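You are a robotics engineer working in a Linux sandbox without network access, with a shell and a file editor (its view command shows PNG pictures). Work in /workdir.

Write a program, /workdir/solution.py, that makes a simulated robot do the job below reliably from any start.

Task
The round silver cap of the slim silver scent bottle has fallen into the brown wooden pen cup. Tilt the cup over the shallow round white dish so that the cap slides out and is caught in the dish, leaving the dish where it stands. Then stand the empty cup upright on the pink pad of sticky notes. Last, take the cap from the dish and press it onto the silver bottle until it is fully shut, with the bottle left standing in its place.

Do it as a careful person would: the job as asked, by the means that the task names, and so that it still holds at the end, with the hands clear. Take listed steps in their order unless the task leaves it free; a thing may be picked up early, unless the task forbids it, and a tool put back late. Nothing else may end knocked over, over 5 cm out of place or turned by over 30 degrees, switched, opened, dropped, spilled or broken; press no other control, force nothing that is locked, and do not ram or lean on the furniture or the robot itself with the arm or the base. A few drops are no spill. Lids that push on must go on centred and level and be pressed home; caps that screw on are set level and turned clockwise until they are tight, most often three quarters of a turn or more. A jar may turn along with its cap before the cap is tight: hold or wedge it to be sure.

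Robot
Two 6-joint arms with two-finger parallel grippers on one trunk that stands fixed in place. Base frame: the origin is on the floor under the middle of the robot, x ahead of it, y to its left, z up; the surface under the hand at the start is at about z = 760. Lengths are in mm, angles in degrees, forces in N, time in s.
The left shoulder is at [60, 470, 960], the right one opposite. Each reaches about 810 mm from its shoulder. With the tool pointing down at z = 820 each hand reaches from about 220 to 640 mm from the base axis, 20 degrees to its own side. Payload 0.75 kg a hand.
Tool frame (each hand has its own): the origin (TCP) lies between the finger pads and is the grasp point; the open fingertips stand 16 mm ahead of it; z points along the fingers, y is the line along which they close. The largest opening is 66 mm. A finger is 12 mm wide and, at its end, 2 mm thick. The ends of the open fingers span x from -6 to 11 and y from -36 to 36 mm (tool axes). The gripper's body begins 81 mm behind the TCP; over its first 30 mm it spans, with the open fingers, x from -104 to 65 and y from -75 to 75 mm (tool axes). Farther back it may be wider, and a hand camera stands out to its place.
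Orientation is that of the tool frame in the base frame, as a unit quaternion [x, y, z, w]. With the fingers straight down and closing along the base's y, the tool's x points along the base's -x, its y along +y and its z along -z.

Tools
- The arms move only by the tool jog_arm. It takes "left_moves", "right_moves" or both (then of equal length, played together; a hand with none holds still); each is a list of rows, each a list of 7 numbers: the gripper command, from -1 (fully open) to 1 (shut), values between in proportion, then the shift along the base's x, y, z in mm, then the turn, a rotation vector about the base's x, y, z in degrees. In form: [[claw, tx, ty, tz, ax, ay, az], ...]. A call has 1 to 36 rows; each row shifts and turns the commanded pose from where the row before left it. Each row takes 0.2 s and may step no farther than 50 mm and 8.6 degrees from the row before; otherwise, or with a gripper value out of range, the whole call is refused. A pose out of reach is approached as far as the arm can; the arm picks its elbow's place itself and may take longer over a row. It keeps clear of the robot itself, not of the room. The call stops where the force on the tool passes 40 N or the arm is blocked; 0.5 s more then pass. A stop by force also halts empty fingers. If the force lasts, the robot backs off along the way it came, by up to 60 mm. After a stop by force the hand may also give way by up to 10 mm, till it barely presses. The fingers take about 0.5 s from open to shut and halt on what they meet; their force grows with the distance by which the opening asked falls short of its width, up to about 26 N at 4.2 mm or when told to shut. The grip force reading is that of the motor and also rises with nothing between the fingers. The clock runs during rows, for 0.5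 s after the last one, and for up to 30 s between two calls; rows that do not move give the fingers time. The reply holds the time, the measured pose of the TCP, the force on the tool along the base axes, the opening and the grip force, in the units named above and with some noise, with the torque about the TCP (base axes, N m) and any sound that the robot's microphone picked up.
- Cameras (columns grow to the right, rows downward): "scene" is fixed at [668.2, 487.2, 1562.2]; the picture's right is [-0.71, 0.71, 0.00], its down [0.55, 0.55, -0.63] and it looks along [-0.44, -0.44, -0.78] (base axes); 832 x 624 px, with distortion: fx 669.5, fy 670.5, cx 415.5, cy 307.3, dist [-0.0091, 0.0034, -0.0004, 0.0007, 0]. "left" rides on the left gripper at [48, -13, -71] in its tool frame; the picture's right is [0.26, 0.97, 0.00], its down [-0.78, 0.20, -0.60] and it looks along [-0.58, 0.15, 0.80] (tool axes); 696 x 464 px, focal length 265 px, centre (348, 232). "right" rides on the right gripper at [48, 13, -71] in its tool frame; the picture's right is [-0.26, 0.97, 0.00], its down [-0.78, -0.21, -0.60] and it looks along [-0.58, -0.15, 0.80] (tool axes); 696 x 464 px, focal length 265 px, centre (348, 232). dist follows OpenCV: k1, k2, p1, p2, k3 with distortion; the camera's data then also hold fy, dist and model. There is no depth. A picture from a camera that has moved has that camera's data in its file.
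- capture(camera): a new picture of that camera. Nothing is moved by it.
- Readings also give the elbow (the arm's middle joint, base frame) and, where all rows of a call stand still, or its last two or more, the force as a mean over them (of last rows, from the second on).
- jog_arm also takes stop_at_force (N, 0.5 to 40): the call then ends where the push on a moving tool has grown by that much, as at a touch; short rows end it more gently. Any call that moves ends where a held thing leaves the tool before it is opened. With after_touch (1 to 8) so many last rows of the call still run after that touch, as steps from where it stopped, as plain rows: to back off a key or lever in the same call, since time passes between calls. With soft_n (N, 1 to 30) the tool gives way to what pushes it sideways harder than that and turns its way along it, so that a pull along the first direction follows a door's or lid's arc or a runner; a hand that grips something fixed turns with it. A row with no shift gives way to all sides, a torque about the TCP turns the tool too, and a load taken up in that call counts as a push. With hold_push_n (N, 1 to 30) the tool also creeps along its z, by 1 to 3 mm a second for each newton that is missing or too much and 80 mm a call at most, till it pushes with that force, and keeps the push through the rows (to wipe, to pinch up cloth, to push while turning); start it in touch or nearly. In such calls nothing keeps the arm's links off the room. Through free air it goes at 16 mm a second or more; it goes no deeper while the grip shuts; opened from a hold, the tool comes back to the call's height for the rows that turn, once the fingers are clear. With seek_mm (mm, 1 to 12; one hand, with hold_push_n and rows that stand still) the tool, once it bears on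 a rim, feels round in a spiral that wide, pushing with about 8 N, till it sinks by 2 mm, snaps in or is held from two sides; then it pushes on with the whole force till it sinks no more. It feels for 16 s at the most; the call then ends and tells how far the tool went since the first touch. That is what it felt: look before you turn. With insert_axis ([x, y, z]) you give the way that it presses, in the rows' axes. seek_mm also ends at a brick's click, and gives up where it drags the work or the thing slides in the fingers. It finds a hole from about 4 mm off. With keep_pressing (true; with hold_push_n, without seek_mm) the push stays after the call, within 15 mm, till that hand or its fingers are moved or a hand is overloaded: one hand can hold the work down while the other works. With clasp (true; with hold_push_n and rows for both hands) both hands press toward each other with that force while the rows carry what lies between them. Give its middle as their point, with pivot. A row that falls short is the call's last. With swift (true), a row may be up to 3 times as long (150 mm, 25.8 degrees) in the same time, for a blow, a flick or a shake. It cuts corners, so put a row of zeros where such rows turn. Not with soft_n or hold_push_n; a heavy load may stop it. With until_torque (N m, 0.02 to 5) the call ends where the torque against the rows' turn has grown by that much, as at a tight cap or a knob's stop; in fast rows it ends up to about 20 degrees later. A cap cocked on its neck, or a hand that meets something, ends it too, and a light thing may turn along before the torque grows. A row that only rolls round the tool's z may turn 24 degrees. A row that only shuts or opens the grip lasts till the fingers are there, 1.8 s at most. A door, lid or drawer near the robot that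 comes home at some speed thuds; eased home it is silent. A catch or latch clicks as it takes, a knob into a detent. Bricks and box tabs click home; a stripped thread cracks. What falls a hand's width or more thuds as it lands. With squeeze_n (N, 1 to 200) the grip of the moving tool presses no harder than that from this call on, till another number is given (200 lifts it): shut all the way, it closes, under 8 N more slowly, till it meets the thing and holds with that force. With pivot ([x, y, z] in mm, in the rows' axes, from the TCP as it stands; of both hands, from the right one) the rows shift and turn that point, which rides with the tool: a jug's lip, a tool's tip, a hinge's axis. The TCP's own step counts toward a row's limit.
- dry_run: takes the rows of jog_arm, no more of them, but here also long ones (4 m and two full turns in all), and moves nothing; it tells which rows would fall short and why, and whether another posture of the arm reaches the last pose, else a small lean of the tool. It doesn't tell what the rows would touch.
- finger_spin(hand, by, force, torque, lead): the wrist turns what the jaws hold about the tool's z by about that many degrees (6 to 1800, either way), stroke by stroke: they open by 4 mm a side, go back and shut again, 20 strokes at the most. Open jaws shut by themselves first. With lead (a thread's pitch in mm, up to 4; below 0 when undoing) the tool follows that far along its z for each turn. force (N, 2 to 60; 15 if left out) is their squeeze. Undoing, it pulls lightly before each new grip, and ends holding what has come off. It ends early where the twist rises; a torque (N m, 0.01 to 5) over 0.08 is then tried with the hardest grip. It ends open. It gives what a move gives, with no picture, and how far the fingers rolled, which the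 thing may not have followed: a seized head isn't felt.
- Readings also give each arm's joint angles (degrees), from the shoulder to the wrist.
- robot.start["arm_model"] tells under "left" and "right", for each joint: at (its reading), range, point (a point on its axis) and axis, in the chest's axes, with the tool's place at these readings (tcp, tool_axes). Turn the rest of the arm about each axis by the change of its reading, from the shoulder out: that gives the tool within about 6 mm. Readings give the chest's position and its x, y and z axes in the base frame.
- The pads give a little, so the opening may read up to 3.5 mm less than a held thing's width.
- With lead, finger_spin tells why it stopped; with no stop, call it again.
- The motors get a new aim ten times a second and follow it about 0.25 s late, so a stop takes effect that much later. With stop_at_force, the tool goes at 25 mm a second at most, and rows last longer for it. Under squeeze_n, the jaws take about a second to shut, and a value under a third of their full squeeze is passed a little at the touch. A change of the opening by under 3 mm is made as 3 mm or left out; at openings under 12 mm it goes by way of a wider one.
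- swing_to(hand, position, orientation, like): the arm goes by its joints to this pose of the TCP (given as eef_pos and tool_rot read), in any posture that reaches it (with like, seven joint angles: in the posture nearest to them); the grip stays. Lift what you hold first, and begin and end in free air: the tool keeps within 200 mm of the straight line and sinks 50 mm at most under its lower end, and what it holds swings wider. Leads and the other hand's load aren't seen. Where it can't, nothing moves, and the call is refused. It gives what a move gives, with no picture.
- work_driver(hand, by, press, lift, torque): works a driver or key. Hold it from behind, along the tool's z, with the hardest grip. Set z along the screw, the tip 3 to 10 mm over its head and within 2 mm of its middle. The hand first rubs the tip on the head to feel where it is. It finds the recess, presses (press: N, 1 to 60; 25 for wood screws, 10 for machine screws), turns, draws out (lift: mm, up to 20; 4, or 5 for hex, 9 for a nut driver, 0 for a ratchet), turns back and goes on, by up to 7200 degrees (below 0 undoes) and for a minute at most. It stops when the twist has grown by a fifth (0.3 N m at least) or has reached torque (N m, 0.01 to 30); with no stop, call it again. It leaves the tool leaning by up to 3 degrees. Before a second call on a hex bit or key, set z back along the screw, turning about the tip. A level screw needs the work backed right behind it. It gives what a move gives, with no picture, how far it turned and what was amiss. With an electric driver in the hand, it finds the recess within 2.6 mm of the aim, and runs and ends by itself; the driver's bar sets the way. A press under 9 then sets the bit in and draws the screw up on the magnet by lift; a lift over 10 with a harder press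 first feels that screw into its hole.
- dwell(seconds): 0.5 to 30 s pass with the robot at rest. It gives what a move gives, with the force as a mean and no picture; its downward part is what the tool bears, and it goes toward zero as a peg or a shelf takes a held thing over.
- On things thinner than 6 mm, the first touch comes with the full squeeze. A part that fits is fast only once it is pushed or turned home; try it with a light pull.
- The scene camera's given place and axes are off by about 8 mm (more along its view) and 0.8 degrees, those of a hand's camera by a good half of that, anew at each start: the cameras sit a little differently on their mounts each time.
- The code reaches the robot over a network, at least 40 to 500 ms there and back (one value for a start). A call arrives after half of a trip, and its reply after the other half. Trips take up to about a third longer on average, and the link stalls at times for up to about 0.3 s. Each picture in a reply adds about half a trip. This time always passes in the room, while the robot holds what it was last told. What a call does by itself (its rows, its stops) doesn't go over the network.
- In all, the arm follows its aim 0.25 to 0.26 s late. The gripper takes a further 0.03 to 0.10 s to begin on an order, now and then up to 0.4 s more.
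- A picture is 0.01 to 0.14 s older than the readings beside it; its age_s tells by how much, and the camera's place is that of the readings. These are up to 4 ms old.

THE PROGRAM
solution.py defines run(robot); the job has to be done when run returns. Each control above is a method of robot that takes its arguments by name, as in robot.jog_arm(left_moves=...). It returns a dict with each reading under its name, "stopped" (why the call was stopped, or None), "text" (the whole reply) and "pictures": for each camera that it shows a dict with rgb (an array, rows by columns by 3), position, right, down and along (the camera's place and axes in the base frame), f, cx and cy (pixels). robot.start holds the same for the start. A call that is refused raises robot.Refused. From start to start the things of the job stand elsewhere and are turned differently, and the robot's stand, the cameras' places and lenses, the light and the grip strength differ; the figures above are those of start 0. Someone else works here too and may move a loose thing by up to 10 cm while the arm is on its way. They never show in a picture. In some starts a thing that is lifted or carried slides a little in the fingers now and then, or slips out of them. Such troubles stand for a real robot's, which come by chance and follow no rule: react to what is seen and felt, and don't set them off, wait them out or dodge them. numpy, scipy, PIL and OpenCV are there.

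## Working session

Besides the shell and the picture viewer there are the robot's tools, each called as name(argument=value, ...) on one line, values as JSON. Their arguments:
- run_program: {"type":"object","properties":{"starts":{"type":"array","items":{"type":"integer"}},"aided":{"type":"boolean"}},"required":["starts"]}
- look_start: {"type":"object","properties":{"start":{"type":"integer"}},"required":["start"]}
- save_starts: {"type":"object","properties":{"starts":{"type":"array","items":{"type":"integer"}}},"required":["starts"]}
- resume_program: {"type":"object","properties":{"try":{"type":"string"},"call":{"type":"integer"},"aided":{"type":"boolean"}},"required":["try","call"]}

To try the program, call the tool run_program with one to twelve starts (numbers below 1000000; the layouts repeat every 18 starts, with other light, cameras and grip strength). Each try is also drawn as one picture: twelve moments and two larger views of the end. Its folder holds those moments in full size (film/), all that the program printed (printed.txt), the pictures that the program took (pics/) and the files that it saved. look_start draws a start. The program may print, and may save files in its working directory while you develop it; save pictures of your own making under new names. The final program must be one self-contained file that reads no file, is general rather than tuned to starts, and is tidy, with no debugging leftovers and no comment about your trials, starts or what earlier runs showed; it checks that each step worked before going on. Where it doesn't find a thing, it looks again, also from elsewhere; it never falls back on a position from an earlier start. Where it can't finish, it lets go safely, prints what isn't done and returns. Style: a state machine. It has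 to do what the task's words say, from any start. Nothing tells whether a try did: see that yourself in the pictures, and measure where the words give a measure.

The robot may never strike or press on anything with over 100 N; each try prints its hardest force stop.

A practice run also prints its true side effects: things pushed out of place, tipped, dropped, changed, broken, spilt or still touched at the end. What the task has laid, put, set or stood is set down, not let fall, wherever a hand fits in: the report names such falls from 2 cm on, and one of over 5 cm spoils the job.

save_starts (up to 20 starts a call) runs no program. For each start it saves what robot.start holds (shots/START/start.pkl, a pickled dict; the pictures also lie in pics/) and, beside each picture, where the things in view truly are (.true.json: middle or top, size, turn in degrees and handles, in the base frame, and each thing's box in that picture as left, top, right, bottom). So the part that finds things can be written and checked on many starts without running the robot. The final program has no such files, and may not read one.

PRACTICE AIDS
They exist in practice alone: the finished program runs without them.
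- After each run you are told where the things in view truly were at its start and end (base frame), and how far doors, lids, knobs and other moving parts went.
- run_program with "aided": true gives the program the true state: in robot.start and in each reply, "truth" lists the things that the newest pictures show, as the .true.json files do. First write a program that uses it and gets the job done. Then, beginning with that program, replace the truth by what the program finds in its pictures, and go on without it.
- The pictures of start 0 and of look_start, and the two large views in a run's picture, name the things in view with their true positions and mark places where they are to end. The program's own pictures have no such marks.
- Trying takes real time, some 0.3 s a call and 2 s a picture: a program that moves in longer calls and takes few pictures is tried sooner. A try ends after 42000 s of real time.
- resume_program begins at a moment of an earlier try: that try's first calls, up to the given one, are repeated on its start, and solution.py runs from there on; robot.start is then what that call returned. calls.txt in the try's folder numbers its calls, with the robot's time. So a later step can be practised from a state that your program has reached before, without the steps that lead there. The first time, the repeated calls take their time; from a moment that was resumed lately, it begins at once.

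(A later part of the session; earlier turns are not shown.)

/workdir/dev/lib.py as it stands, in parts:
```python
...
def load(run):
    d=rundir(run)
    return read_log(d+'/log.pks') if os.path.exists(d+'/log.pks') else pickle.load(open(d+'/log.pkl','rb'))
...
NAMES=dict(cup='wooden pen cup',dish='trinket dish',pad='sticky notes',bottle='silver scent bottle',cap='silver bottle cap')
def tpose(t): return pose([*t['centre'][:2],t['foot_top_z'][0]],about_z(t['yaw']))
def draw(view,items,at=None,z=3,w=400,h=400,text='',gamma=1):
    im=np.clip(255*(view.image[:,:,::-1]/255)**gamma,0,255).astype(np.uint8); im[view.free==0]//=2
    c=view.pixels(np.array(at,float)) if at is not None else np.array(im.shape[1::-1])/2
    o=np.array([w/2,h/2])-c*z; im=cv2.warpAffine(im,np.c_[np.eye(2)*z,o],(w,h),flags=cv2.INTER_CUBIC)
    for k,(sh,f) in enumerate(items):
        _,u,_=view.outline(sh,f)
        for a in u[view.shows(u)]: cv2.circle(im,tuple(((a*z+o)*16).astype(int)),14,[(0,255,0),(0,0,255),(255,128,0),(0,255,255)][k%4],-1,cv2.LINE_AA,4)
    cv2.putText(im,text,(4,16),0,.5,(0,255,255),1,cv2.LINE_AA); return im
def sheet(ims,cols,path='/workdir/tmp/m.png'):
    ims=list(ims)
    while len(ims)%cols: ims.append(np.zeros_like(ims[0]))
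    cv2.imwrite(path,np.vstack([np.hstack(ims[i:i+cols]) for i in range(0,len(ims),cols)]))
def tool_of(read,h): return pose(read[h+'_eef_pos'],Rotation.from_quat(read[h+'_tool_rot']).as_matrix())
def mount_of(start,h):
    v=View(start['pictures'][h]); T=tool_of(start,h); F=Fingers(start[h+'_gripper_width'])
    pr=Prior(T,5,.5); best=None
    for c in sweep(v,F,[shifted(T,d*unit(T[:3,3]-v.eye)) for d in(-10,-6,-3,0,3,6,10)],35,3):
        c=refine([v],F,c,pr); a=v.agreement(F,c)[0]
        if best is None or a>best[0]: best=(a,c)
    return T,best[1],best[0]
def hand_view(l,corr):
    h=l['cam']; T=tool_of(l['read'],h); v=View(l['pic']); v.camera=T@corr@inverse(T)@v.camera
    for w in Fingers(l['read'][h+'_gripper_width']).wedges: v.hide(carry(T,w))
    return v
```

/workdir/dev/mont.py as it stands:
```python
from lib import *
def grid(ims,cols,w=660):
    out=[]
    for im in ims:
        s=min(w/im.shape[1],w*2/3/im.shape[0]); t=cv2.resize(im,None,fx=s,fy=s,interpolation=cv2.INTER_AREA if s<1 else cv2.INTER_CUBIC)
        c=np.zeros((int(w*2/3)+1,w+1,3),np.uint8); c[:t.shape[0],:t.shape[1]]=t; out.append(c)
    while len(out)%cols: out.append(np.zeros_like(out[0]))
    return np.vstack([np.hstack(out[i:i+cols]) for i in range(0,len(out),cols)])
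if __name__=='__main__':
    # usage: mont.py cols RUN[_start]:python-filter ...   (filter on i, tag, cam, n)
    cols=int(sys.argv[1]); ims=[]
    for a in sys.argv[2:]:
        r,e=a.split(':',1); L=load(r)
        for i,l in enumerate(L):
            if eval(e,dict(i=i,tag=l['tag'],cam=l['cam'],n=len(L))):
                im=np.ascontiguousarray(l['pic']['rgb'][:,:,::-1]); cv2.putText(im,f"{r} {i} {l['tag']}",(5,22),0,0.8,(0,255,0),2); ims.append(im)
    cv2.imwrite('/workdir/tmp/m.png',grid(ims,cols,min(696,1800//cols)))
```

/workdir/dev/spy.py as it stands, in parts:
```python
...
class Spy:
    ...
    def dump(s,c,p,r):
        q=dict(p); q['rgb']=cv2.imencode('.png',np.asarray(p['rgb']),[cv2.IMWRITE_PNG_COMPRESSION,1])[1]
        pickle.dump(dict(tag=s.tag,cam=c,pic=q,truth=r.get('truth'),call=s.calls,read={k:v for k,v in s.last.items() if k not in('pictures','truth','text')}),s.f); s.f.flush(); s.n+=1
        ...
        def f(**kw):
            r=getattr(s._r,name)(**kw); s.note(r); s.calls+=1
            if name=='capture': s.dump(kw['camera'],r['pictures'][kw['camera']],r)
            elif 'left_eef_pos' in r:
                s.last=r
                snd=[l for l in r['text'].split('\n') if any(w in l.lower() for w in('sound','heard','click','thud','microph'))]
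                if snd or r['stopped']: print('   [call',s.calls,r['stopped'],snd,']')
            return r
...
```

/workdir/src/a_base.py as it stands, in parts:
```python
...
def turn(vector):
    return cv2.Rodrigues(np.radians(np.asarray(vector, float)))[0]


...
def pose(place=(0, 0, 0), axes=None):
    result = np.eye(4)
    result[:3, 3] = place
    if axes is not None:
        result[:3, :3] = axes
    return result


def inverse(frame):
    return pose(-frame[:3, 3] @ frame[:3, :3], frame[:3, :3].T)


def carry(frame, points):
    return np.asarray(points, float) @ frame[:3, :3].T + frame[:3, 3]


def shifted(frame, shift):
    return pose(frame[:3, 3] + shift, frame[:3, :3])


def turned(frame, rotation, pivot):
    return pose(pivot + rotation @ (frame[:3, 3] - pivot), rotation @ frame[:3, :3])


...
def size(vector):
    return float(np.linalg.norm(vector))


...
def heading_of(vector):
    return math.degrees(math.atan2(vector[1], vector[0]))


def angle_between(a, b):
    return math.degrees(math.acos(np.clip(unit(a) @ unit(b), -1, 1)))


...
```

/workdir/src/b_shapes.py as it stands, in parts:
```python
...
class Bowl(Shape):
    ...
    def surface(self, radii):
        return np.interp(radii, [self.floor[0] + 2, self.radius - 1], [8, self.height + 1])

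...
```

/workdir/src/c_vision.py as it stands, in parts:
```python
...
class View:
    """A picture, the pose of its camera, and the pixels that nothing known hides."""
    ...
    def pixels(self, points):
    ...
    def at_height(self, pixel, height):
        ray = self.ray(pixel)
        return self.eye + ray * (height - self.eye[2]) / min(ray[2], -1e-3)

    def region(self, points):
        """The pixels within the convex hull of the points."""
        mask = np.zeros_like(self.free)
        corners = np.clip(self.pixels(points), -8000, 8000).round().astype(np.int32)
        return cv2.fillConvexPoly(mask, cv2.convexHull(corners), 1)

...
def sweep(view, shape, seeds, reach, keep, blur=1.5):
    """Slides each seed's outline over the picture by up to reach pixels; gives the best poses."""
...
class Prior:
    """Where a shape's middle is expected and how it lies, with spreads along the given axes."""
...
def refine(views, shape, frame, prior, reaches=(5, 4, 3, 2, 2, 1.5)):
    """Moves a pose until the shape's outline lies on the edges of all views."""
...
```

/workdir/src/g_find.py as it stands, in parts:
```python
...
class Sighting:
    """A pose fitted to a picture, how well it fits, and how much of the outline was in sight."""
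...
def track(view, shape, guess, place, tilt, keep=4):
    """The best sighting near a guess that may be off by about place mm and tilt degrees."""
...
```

```bash
cd /workdir; python3 dev/mont.py 3 "14_4:i>=n-3" "14_0:cam=='left' and i>=9 and tag in('take_cup','tau153','stand_cup')"; python3 - <<'EOF'
import sys; sys.path.insert(0,'dev')
from lib import *
for r in('14_4','14_0'):
  for i,l in enumerate(load(r)):
    if l['cam']=='left':
        T=tool_of(l['read'],'left'); c=[t for t in l['truth'] or [] if t['name']==NAMES['cup']]
        print(r,i,l['tag'],l['call'],T[:3,3],'hd',round(heading_of(T[:3,2])),'pitch',round(-math.degrees(math.asin(T[2,2]))),l['read']['left_gripper_width'],l['read']['left_grip_force'],c and (c[0]['centre'],c[0]['yaw'],c[0]['tilt']))
EOF
```

```text
14_4 2  0 [ 271.8  101.6 1066.6] hd 129 pitch 89 66.0 0.1 ([456.0, 66.0, 812.0], 24.0, 0)
14_4 3 survey 1 [ 271.8  101.6 1066.6] hd 129 pitch 89 66.0 0.1 ([456.0, 66.0, 812.0], 24.0, 0)
14_4 7 take_cup 11 [385.6 116.4 811.3] hd -36 pitch 33 66.0 0.1 ([456.0, 66.0, 812.0], 24.0, 0)
14_4 8 take_cup 14 [410.9  90.8 808.8] hd -37 pitch 31 66.0 0.0 ([456.0, 66.0, 812.0], 24.0, 0)
14_4 9 take_cup 16 [430.9  76.5 804.8] hd -36 pitch 31 66.0 0.0 ([456.0, 66.0, 812.0], 24.0, 0)
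14_4 10 take_cup 18 [452.   61.7 801.6] hd -36 pitch 32 66.0 0.0 ([456.0, 66.0, 812.0], 24.0, 0)
14_4 11 take_cup 23 [453.7  61.1 818.5] hd -36 pitch 31 57.1 28.1 ([453.0, 68.0, 818.0], 25.0, 13)
14_0 2  0 [ 301.9  290.4 1152. ] hd 143 pitch 89 66.1 0.0 ([451.0, 201.0, 812.0], -167.0, 0)
14_0 3 survey 1 [ 301.9  290.4 1152. ] hd 143 pitch 89 66.1 0.0 ([451.0, 201.0, 812.0], -167.0, 0)
14_0 7 take_cup 11 [399.5 258.1 813.1] hd -48 pitch 33 66.1 0.1 ([451.0, 201.0, 812.0], -167.0, 0)
14_0 8 take_cup 15 [423.4 246.1 800.8] hd -47 pitch 34 66.1 0.0 ([451.0, 201.0, 812.0], -167.0, 0)
14_0 9 take_cup 17 [441.  229.  796.9] hd -46 pitch 33 66.1 0.1 ([451.0, 201.0, 812.0], -167.0, 0)
14_0 10 take_cup 19 [457.6 209.1 794.4] hd -46 pitch 33 66.1 0.0 ([451.0, 201.0, 812.0], -167.0, 0)
14_0 11 take_cup 23 [456.6 207.4 811.9] hd -47 pitch 35 54.9 25.9 ([450.0, 200.0, 831.0], -168.0, 0)
14_0 18 tau153 44 [330.9  41.4 907.2] hd -93 pitch 13 52.1 24.6 ([342.0, 51.0, 920.0], 158.0, 51)
14_0 20 stand_cup 49 [421.1 367.2 833.7] hd -62 pitch 28 52.1 24.5 ([409.0, 367.0, 862.0], 180.0, 23)
```

View /workdir/tmp/m.png

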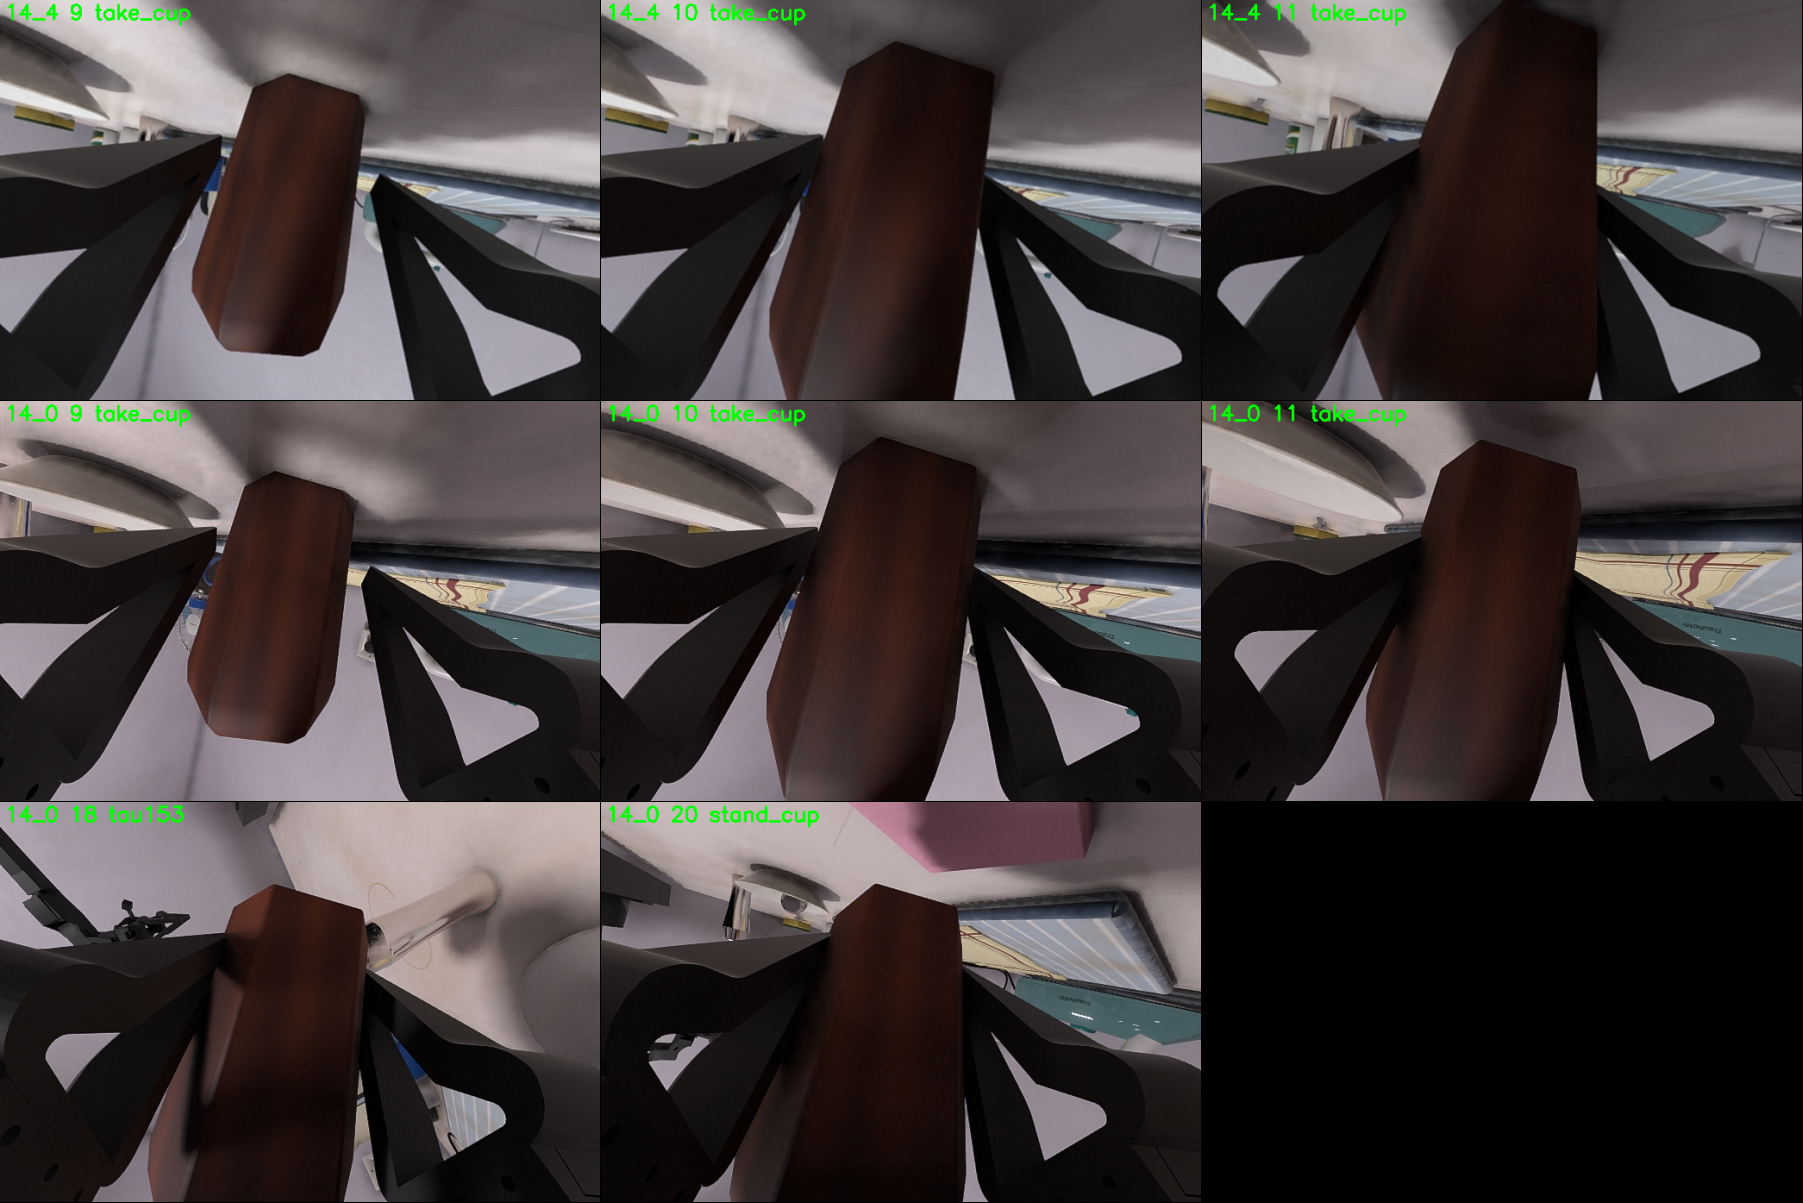

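```bash
cd /workdir; python3 - <<'EOF'
import sys; sys.path.insert(0,'dev')
from lib import *
ims=[]
for r in('14_1','14_2','14_6','14_11','12_0'):
    L=load(r); row=[]
    for l in L:
        tr={t['name']:t for t in l['truth'] or []}
        if l['tag']=='clear' or (l['tag'].startswith('cap') and len(row)<4):
            v=View(l['pic']); d=tr.get(NAMES['cap']) or tr[NAMES['dish']]
            row.append(draw(v,[],d['centre'],z=5 if v.fixed else 2,w=380,h=300,text=f"{r} {l['tag']} {d['tilt']} {d['yaw']}"))
    while len(row)<4: row.append(np.zeros_like(row[0]))
    ims+=row
sheet(ims,4)
EOF
```

```text
(no output)
```

View /workdir/tmp/m.png

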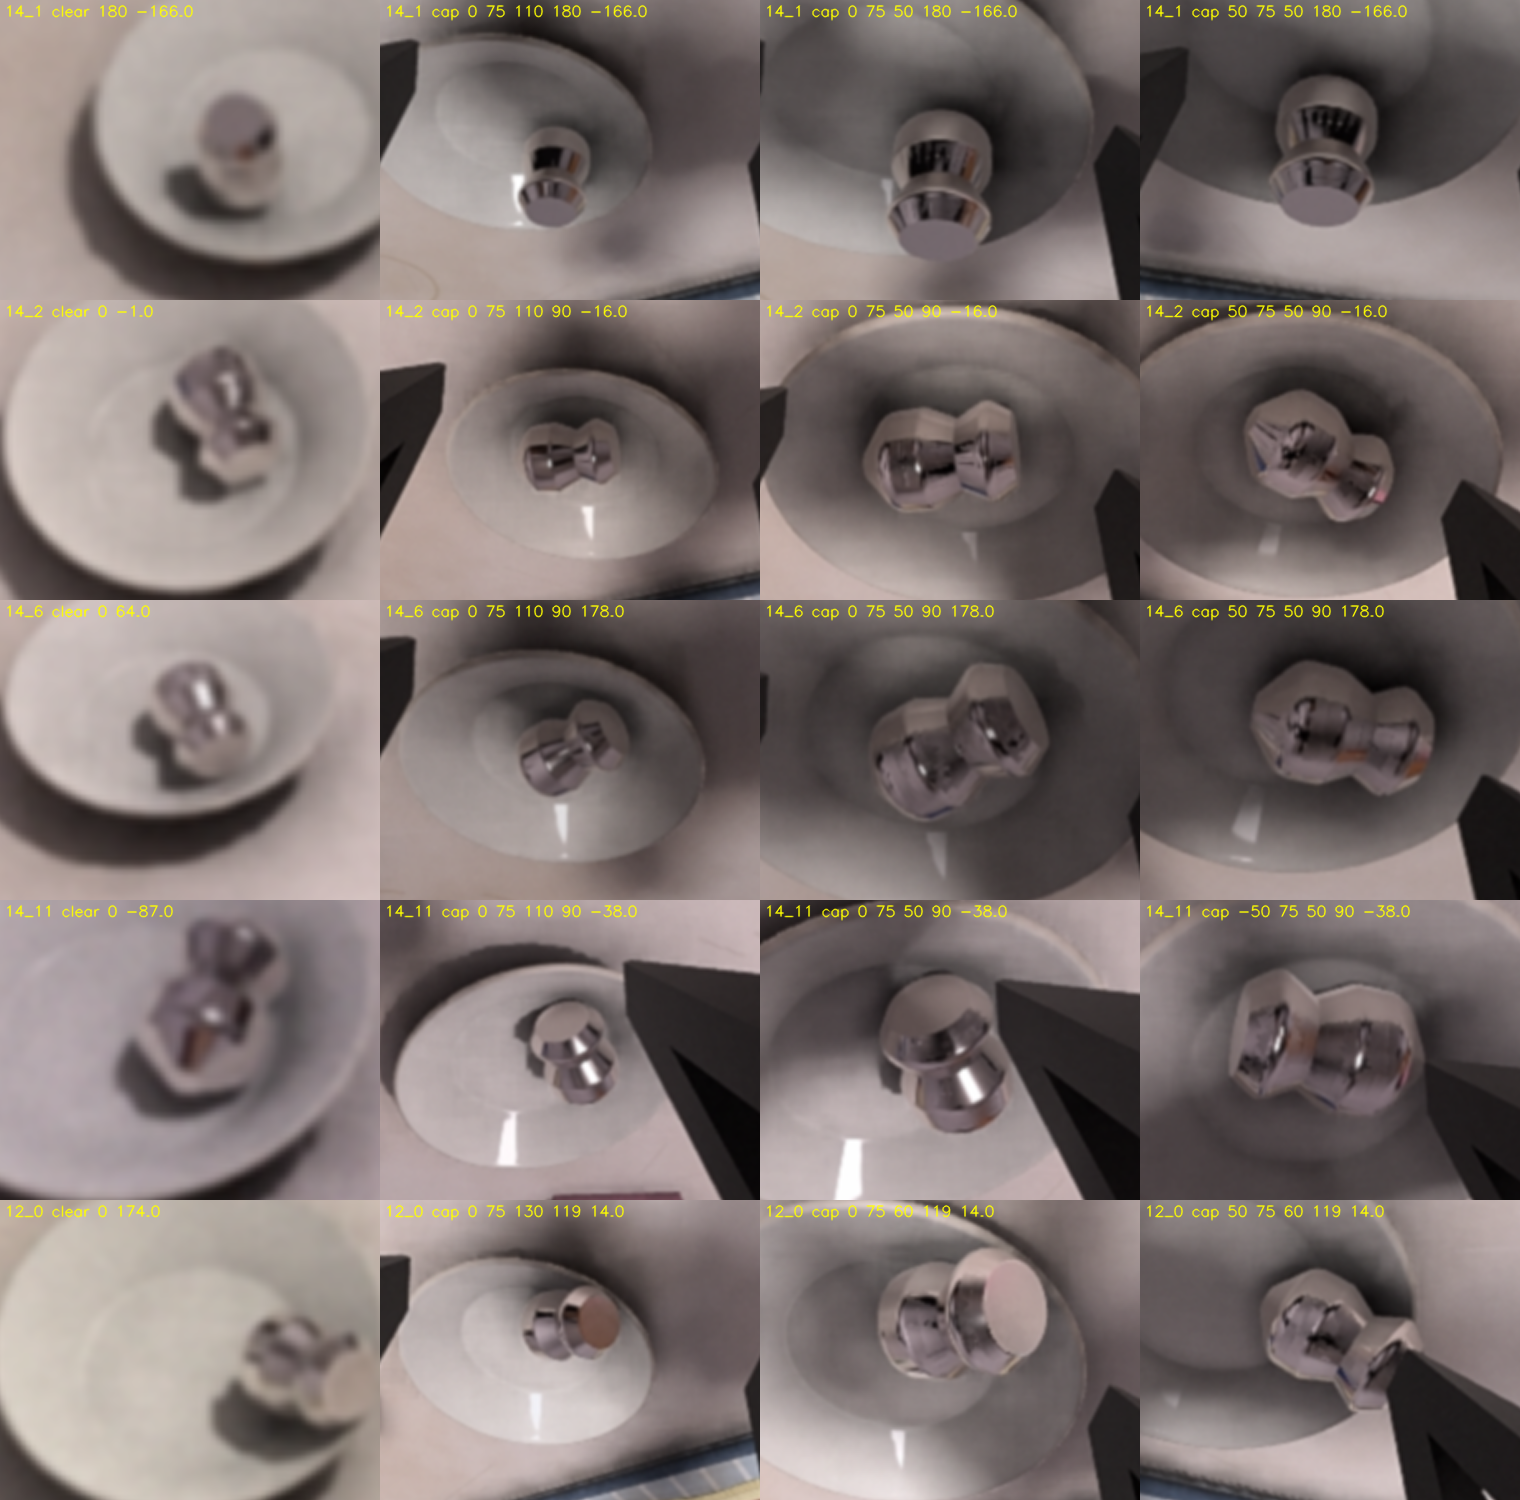

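```bash
cd /workdir; cat >> src/g_find.py <<'EOF'
def resting(frame, dish):
    """The cap raised or lowered until it touches the dish, or the table that the dish stands on."""
    points = carry(inverse(dish) @ frame, CAP.hull)
    radii = np.hypot(points[:, 0], points[:, 1])
    return shifted(frame, UP * (np.where(radii < DISH.radius, DISH.surface(radii), 0) - points[:, 2]).max())


def reversed_cap(frame):
    return turned(frame, turn(frame[:3, 0] * 180), carry(frame, CAP.middle))


def search_cap(view, dish, near, within):
    """The best sighting of the cap round a place, however it lies."""
    lies = [aim(0, -90), aim(0, 90)] + [aim(heading, pitch) for pitch in (0, 25, -25) for heading in range(0, 360, 20)]
    scale = view.focal[0] / size(near - view.eye)
    spacing = max(26.0, 30 / scale)
    steps = np.arange(-(within // spacing), within // spacing + 1) * spacing
    seeds = []
    for x, y in itertools.product(steps, steps):
        place = near + [x, y, 0]
        sloped = 15 < size(place[:2] - dish[:2, 3]) < 60 or spacing > 30
        if math.hypot(x, y) < within + spacing / 3:
            seeds += [resting(pose(place - axes @ CAP.middle, axes), dish) for axes in lies[:None if sloped else 20]]
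    found = []
    for seed in sweep(view, CAP, seeds, int(spacing * scale / 2 + 4), 14, 1.2):
        middle = carry(seed, CAP.middle)
        height = carry(resting(seed, dish), CAP.middle)[2]
        seed = shifted(seed, view.at_height(view.pixels(middle), height) - middle)
        found += [Sighting(view, CAP, refine([view], CAP, start, Prior(start, [6, 6, 3], 15)))
                  for start in (seed, reversed_cap(seed))]
    return max(found, key=lambda sighting: sighting.merit, default=None)


EOF
cat > dev/t10.py <<'EOF'
from lib import *
def mounts(L):
    out={}
    for l in L:
        if l['cam']!='scene' and l['cam'] not in out:
            T,F,_=mount_of(dict(l['read'],pictures={l['cam']:l['pic']}),l['cam']); out[l['cam']]=inverse(F)@T
    return out
def elev(f): return round(heading_of(f[:3,2])),round(angle_between(f[:3,2],UP))
if __name__=='__main__':
  ims=[]
  for r in sys.argv[1:]:
    L=load(r); M=mounts(L); T={}; row=[]
    for l in L:
        T.update({t['name']:t for t in l['truth'] or []})
    for l in L:
        if l['tag']=='clear' or l['tag'].startswith('cap'):
            v=View(l['pic']) if l['cam']=='scene' else hand_view(l,M[l['cam']])
            t0=time.time(); d=track(v,DISH,tpose(T[NAMES['dish']]),10,2); D=d.frame
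            s=search_cap(v,D,D[:3,3],45); c=T[NAMES['cap']]
            rel=carry(s.frame,CAP.middle)-D[:3,3]
            print(r,l['tag'],'dish',round(d.fit,2),'cap',round(s.fit,2),round(s.share,2),rel-(np.array(c['centre'])-tpose(T[NAMES['dish']])[:3,3]),elev(s.frame),c['tilt'],round(time.time()-t0,1))
            if len(row)<4: row.append(draw(v,[(CAP,s.frame),(DISH,D)],carry(s.frame,CAP.middle),z=5 if v.fixed else 2,w=380,h=300,text=f"{r} {l['tag']}"))
    ims+=row+[np.zeros_like(row[0])]*(4-len(row))
  sheet(ims,4)
EOF
python3 dev/t10.py 14_1 14_2 14_6 14_11 12_0 12_3
```

```text
14_1 clear dish 0.84 cap 0.9 1.0 [-3.09 -7.93 -3.46] (63, 34) 180 0.4
14_1 cap 0 75 110 dish 0.78 cap 0.92 1.0 [ 13.31 -12.16  -2.75] (135, 55) 180 0.9
14_1 cap 0 75 50 dish 0.71 cap 0.79 1.0 [-4.45  3.52  1.76] (-50, 177) 180 1.0
14_1 cap 50 75 50 dish 0.89 cap 0.85 1.0 [-5.58 -0.33  2.25] (-80, 178) 180 1.0
14_1 cap -50 75 50 dish 0.9 cap 0.91 1.0 [  1.16 -12.84   0.56] (98, 55) 180 1.0
14_2 clear dish 0.94 cap 0.65 1.0 [-1.59 -4.43  3.57] (-124, 145) 90 0.4
14_2 cap 0 75 110 dish 0.8 cap 0.56 1.0 [38.13  5.66 10.77] (180, 55) 90 0.9
14_2 cap 0 75 50 dish 0.77 cap 0.49 1.0 [-11.67  -9.4    5.55] (101, 61) 90 1.0
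14_2 cap 50 75 50 dish 1.05 cap 0.54 1.0 [ 5.55 15.35 -1.68] (-138, 62) 90 1.0
14_2 cap -50 75 50 dish 0.81 cap 0.72 1.0 [-0.75  4.86  4.54] (-107, 94) 90 1.0
14_6 clear dish 0.95 cap 0.75 1.0 [ 1.69 -3.48  4.17] (70, 46) 90 0.4
14_6 cap 0 75 110 dish 0.89 cap 0.56 1.0 [ 22.36 -26.45   8.85] (162, 59) 90 0.9
14_6 cap 0 75 50 dish 0.91 cap 0.55 1.0 [ 51.44 -33.64  15.61] (-61, 112) 90 1.1
14_6 cap 50 75 50 dish 0.96 cap 0.59 1.0 [ 42.84 -47.54  20.7 ] (-164, 63) 90 1.0
14_6 cap -50 75 50 dish 0.79 cap 0.76 1.0 [1.03 2.6  2.39] (-91, 90) 90 1.1
14_11 clear dish 0.93 cap 0.66 1.0 [ 6.6  22.08 13.46] (23, 13) 90 1.1
14_11 cap 0 75 110 dish 0.94 cap 0.72 1.0 [-3.76 -5.42  5.11] (54, 92) 90 0.9
14_11 cap 0 75 50 dish 0.83 cap 0.55 1.0 [ 34.91 -25.7   13.35] (-149, 60) 90 1.1
14_11 cap -50 75 50 dish 0.92 cap 0.68 1.0 [ 70.14 -26.51  15.49] (162, 61) 90 1.0
12_0 clear dish 0.88 cap 0.5 1.0 [-0.2   0.53  0.33] (-85, 118) 119 0.8
12_0 cap 0 75 130 dish 0.99 cap 0.81 1.0 [-4.42  4.33  7.63] (-85, 122) 119 0.9
12_0 cap 0 75 60 dish 0.85 cap 0.74 1.0 [-2.15  0.37  2.72] (-87, 121) 119 1.0
12_0 cap 50 75 60 dish 0.85 cap 0.71 1.0 [ 4.09 -7.04 -6.44] (-159, 52) 119 1.0
12_0 cap -50 75 60 dish 0.93 cap 0.96 0.98 [3.19 4.89 6.18] (-86, 121) 119 0.9
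12_0 cap 0 60 60 dish 0.9 cap 0.79 1.0 [-3.5   1.61  3.22] (-85, 121) 119 1.0
12_3 clear dish 1.0 cap 0.41 1.0 [ 33.33 108.37 -69.86] (139, 87) 61 1.1
12_3 cap 0 75 130 dish 0.99 cap 0.5 1.0 [ 84.38  87.99 -81.26] (-163, 58) 61 0.9
12_3 cap 0 75 60 dish 0.84 cap 0.51 1.0 [ 37.06  36.66 -76.75] (-144, 60) 61 1.0
12_3 cap 50 75 60 dish 0.92 cap 0.42 1.0 [ 81.13  86.36 -76.28] (-71, 64) 61 1.0
12_3 cap -50 75 60 dish 0.96 cap 0.59 1.0 [101.95  37.22 -66.4 ] (-162, 65) 61 1.0
12_3 cap 0 60 60 dish 0.88 cap 0.65 1.0 [ 28.2   49.54 -80.15] (-115, 56) 61 0.9
```

View /workdir/tmp/m.png

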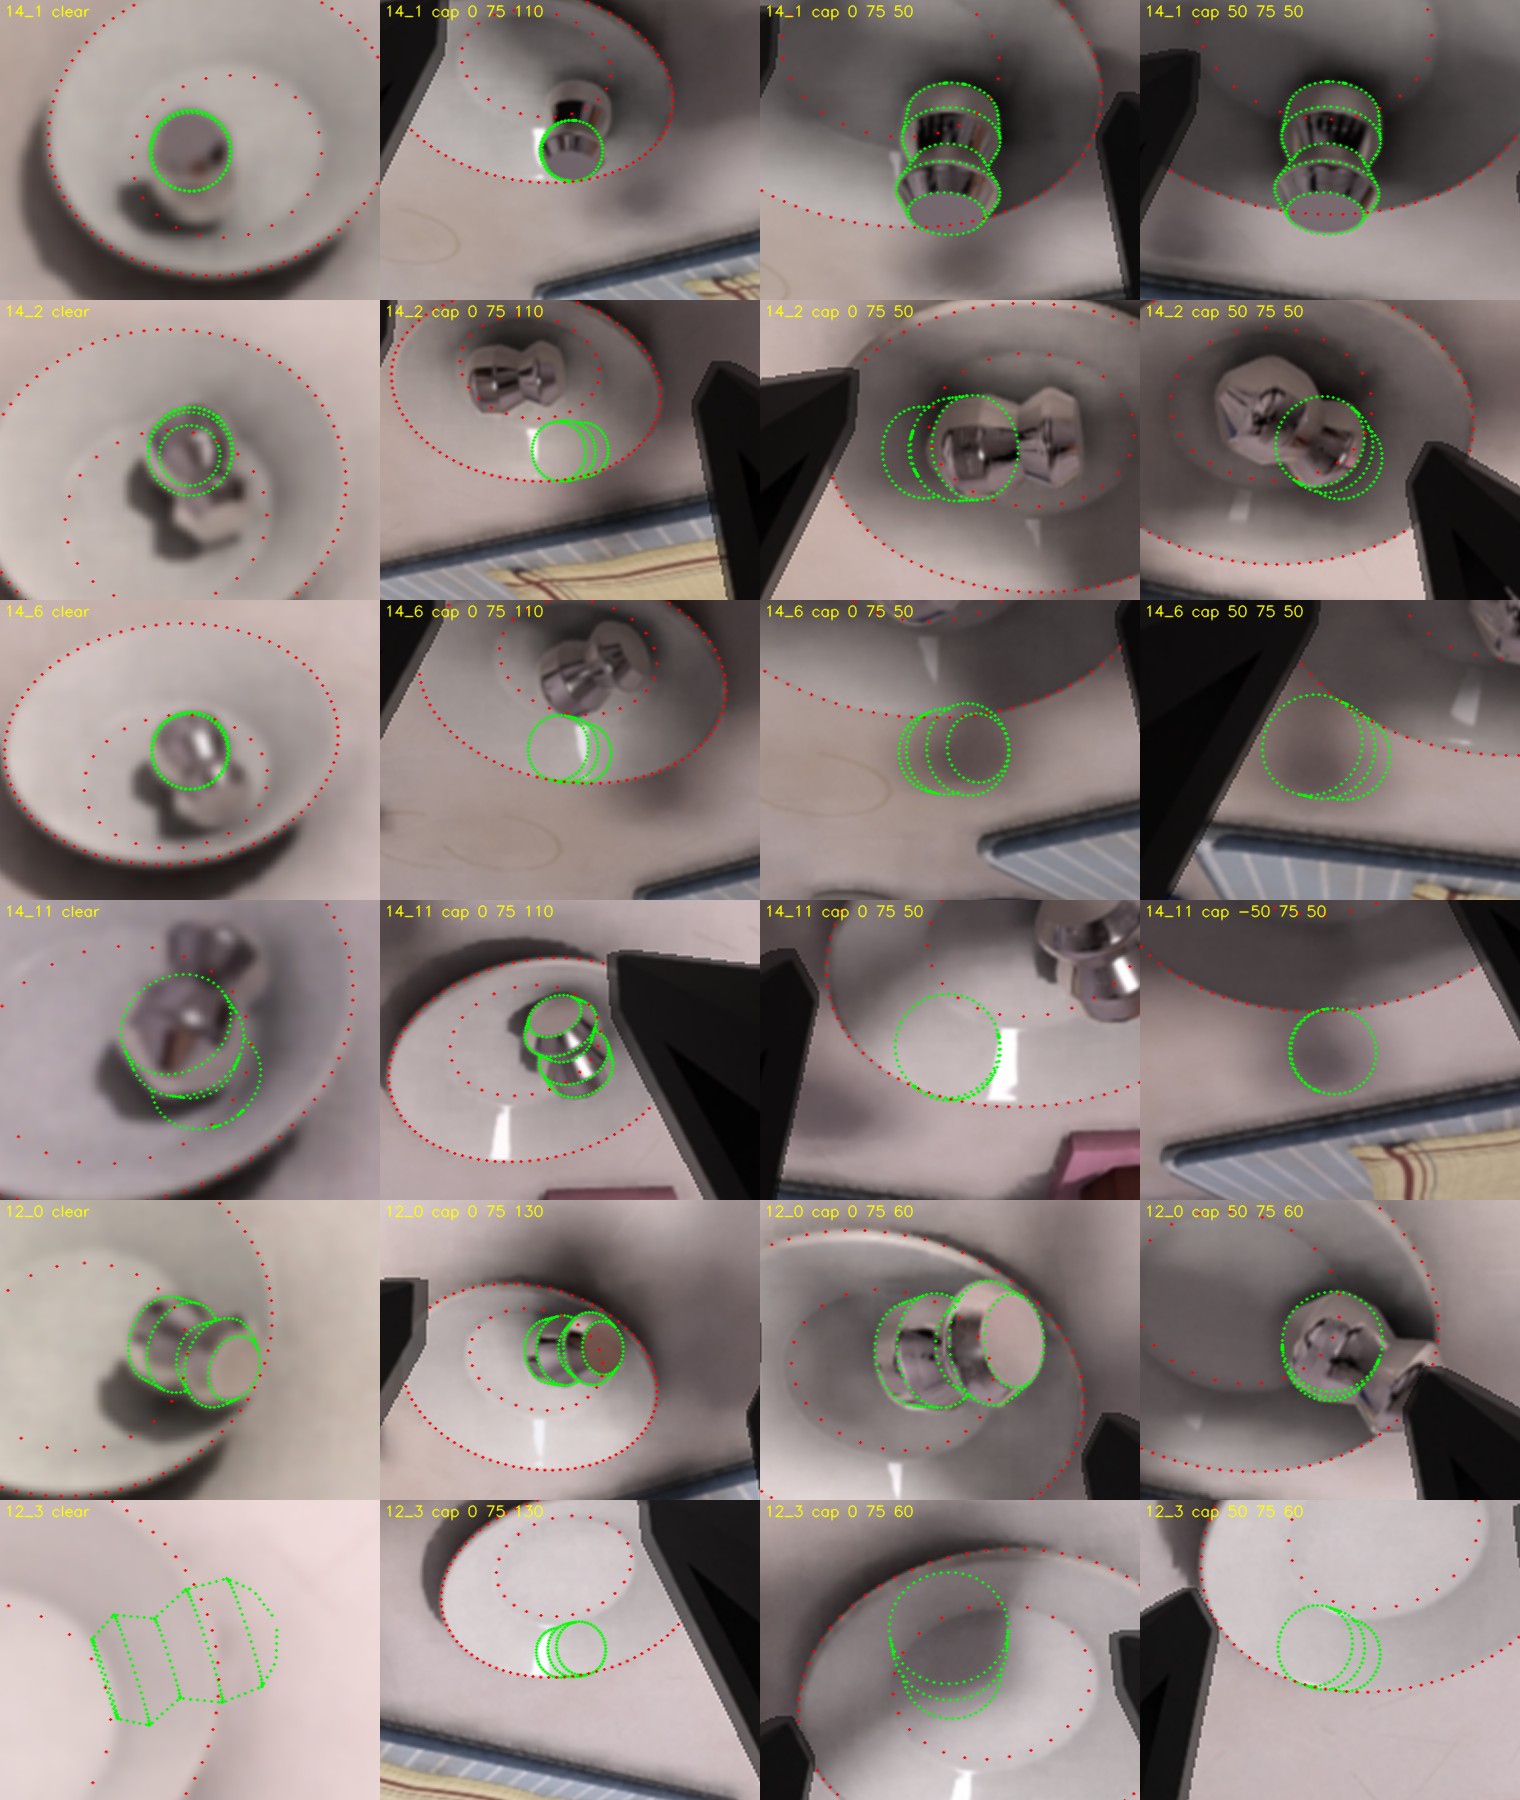

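```bash
cd /workdir; cat > dev/t11.py <<'EOF'
from lib import *
from t10 import mounts
cases=[]
for r in '14_1 14_2 14_6 14_11 12_0 12_3'.split():
    L=load(r); M=mounts(L); T={}
    for l in L: T.update({t['name']:t for t in l['truth'] or []})
    for l in L:
        if l['tag']=='clear' or l['tag'].startswith('cap'):
            v=View(l['pic']) if l['cam']=='scene' else hand_view(l,M[l['cam']])
            D=track(v,DISH,tpose(T[NAMES['dish']]),10,2).frame
            cases.append(dict(run=r,tag=l['tag'],l=l,mount=M.get(l['cam']),D=D,cap=T[NAMES['cap']],dish=T[NAMES['dish']]))
pickle.dump(cases,open('/workdir/tmp/capcases.pkl','wb'))
ims=[]
for c in cases:
    if sum(1 for x in ims if x[0]==c['run'])>=4: continue
    l=c['l']; v=View(l['pic']) if l['cam']=='scene' else hand_view(l,c['mount'])
    g=np.log(v.image+12); hp=g-cv2.GaussianBlur(g,(0,0),2.5)
    dx,dy=(cv2.Sobel(hp,cv2.CV_32F,*o)/8 for o in((1,0),(0,1))); e=(dx*dx+dy*dy).sum(2)
    m=v.region(carry(c['D'],DISH.hull))>0; n=np.percentile(e[m],35)
    print(c['run'],c['tag'],np.sqrt(n)*100)
    f=e/(e+12*n); v.image=np.dstack([f*255]*3)
    ims.append((c['run'],draw(v,[],c['D'][:3,3]+UP*15,z=3 if v.fixed else 1.4,w=380,h=280,text=c['run']+c['tag'])))
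sheet([i for _,i in ims],4)
EOF
python3 dev/t11.py | head -8
```

```text
14_1 clear 1.0340077
14_1 cap 0 75 110 0.84804857
14_1 cap 0 75 50 0.69646335
14_1 cap 50 75 50 0.5749167
14_2 clear 1.1451464
14_2 cap 0 75 110 0.83268315
14_2 cap 0 75 50 0.8580503
14_2 cap 50 75 50 0.9563296
```

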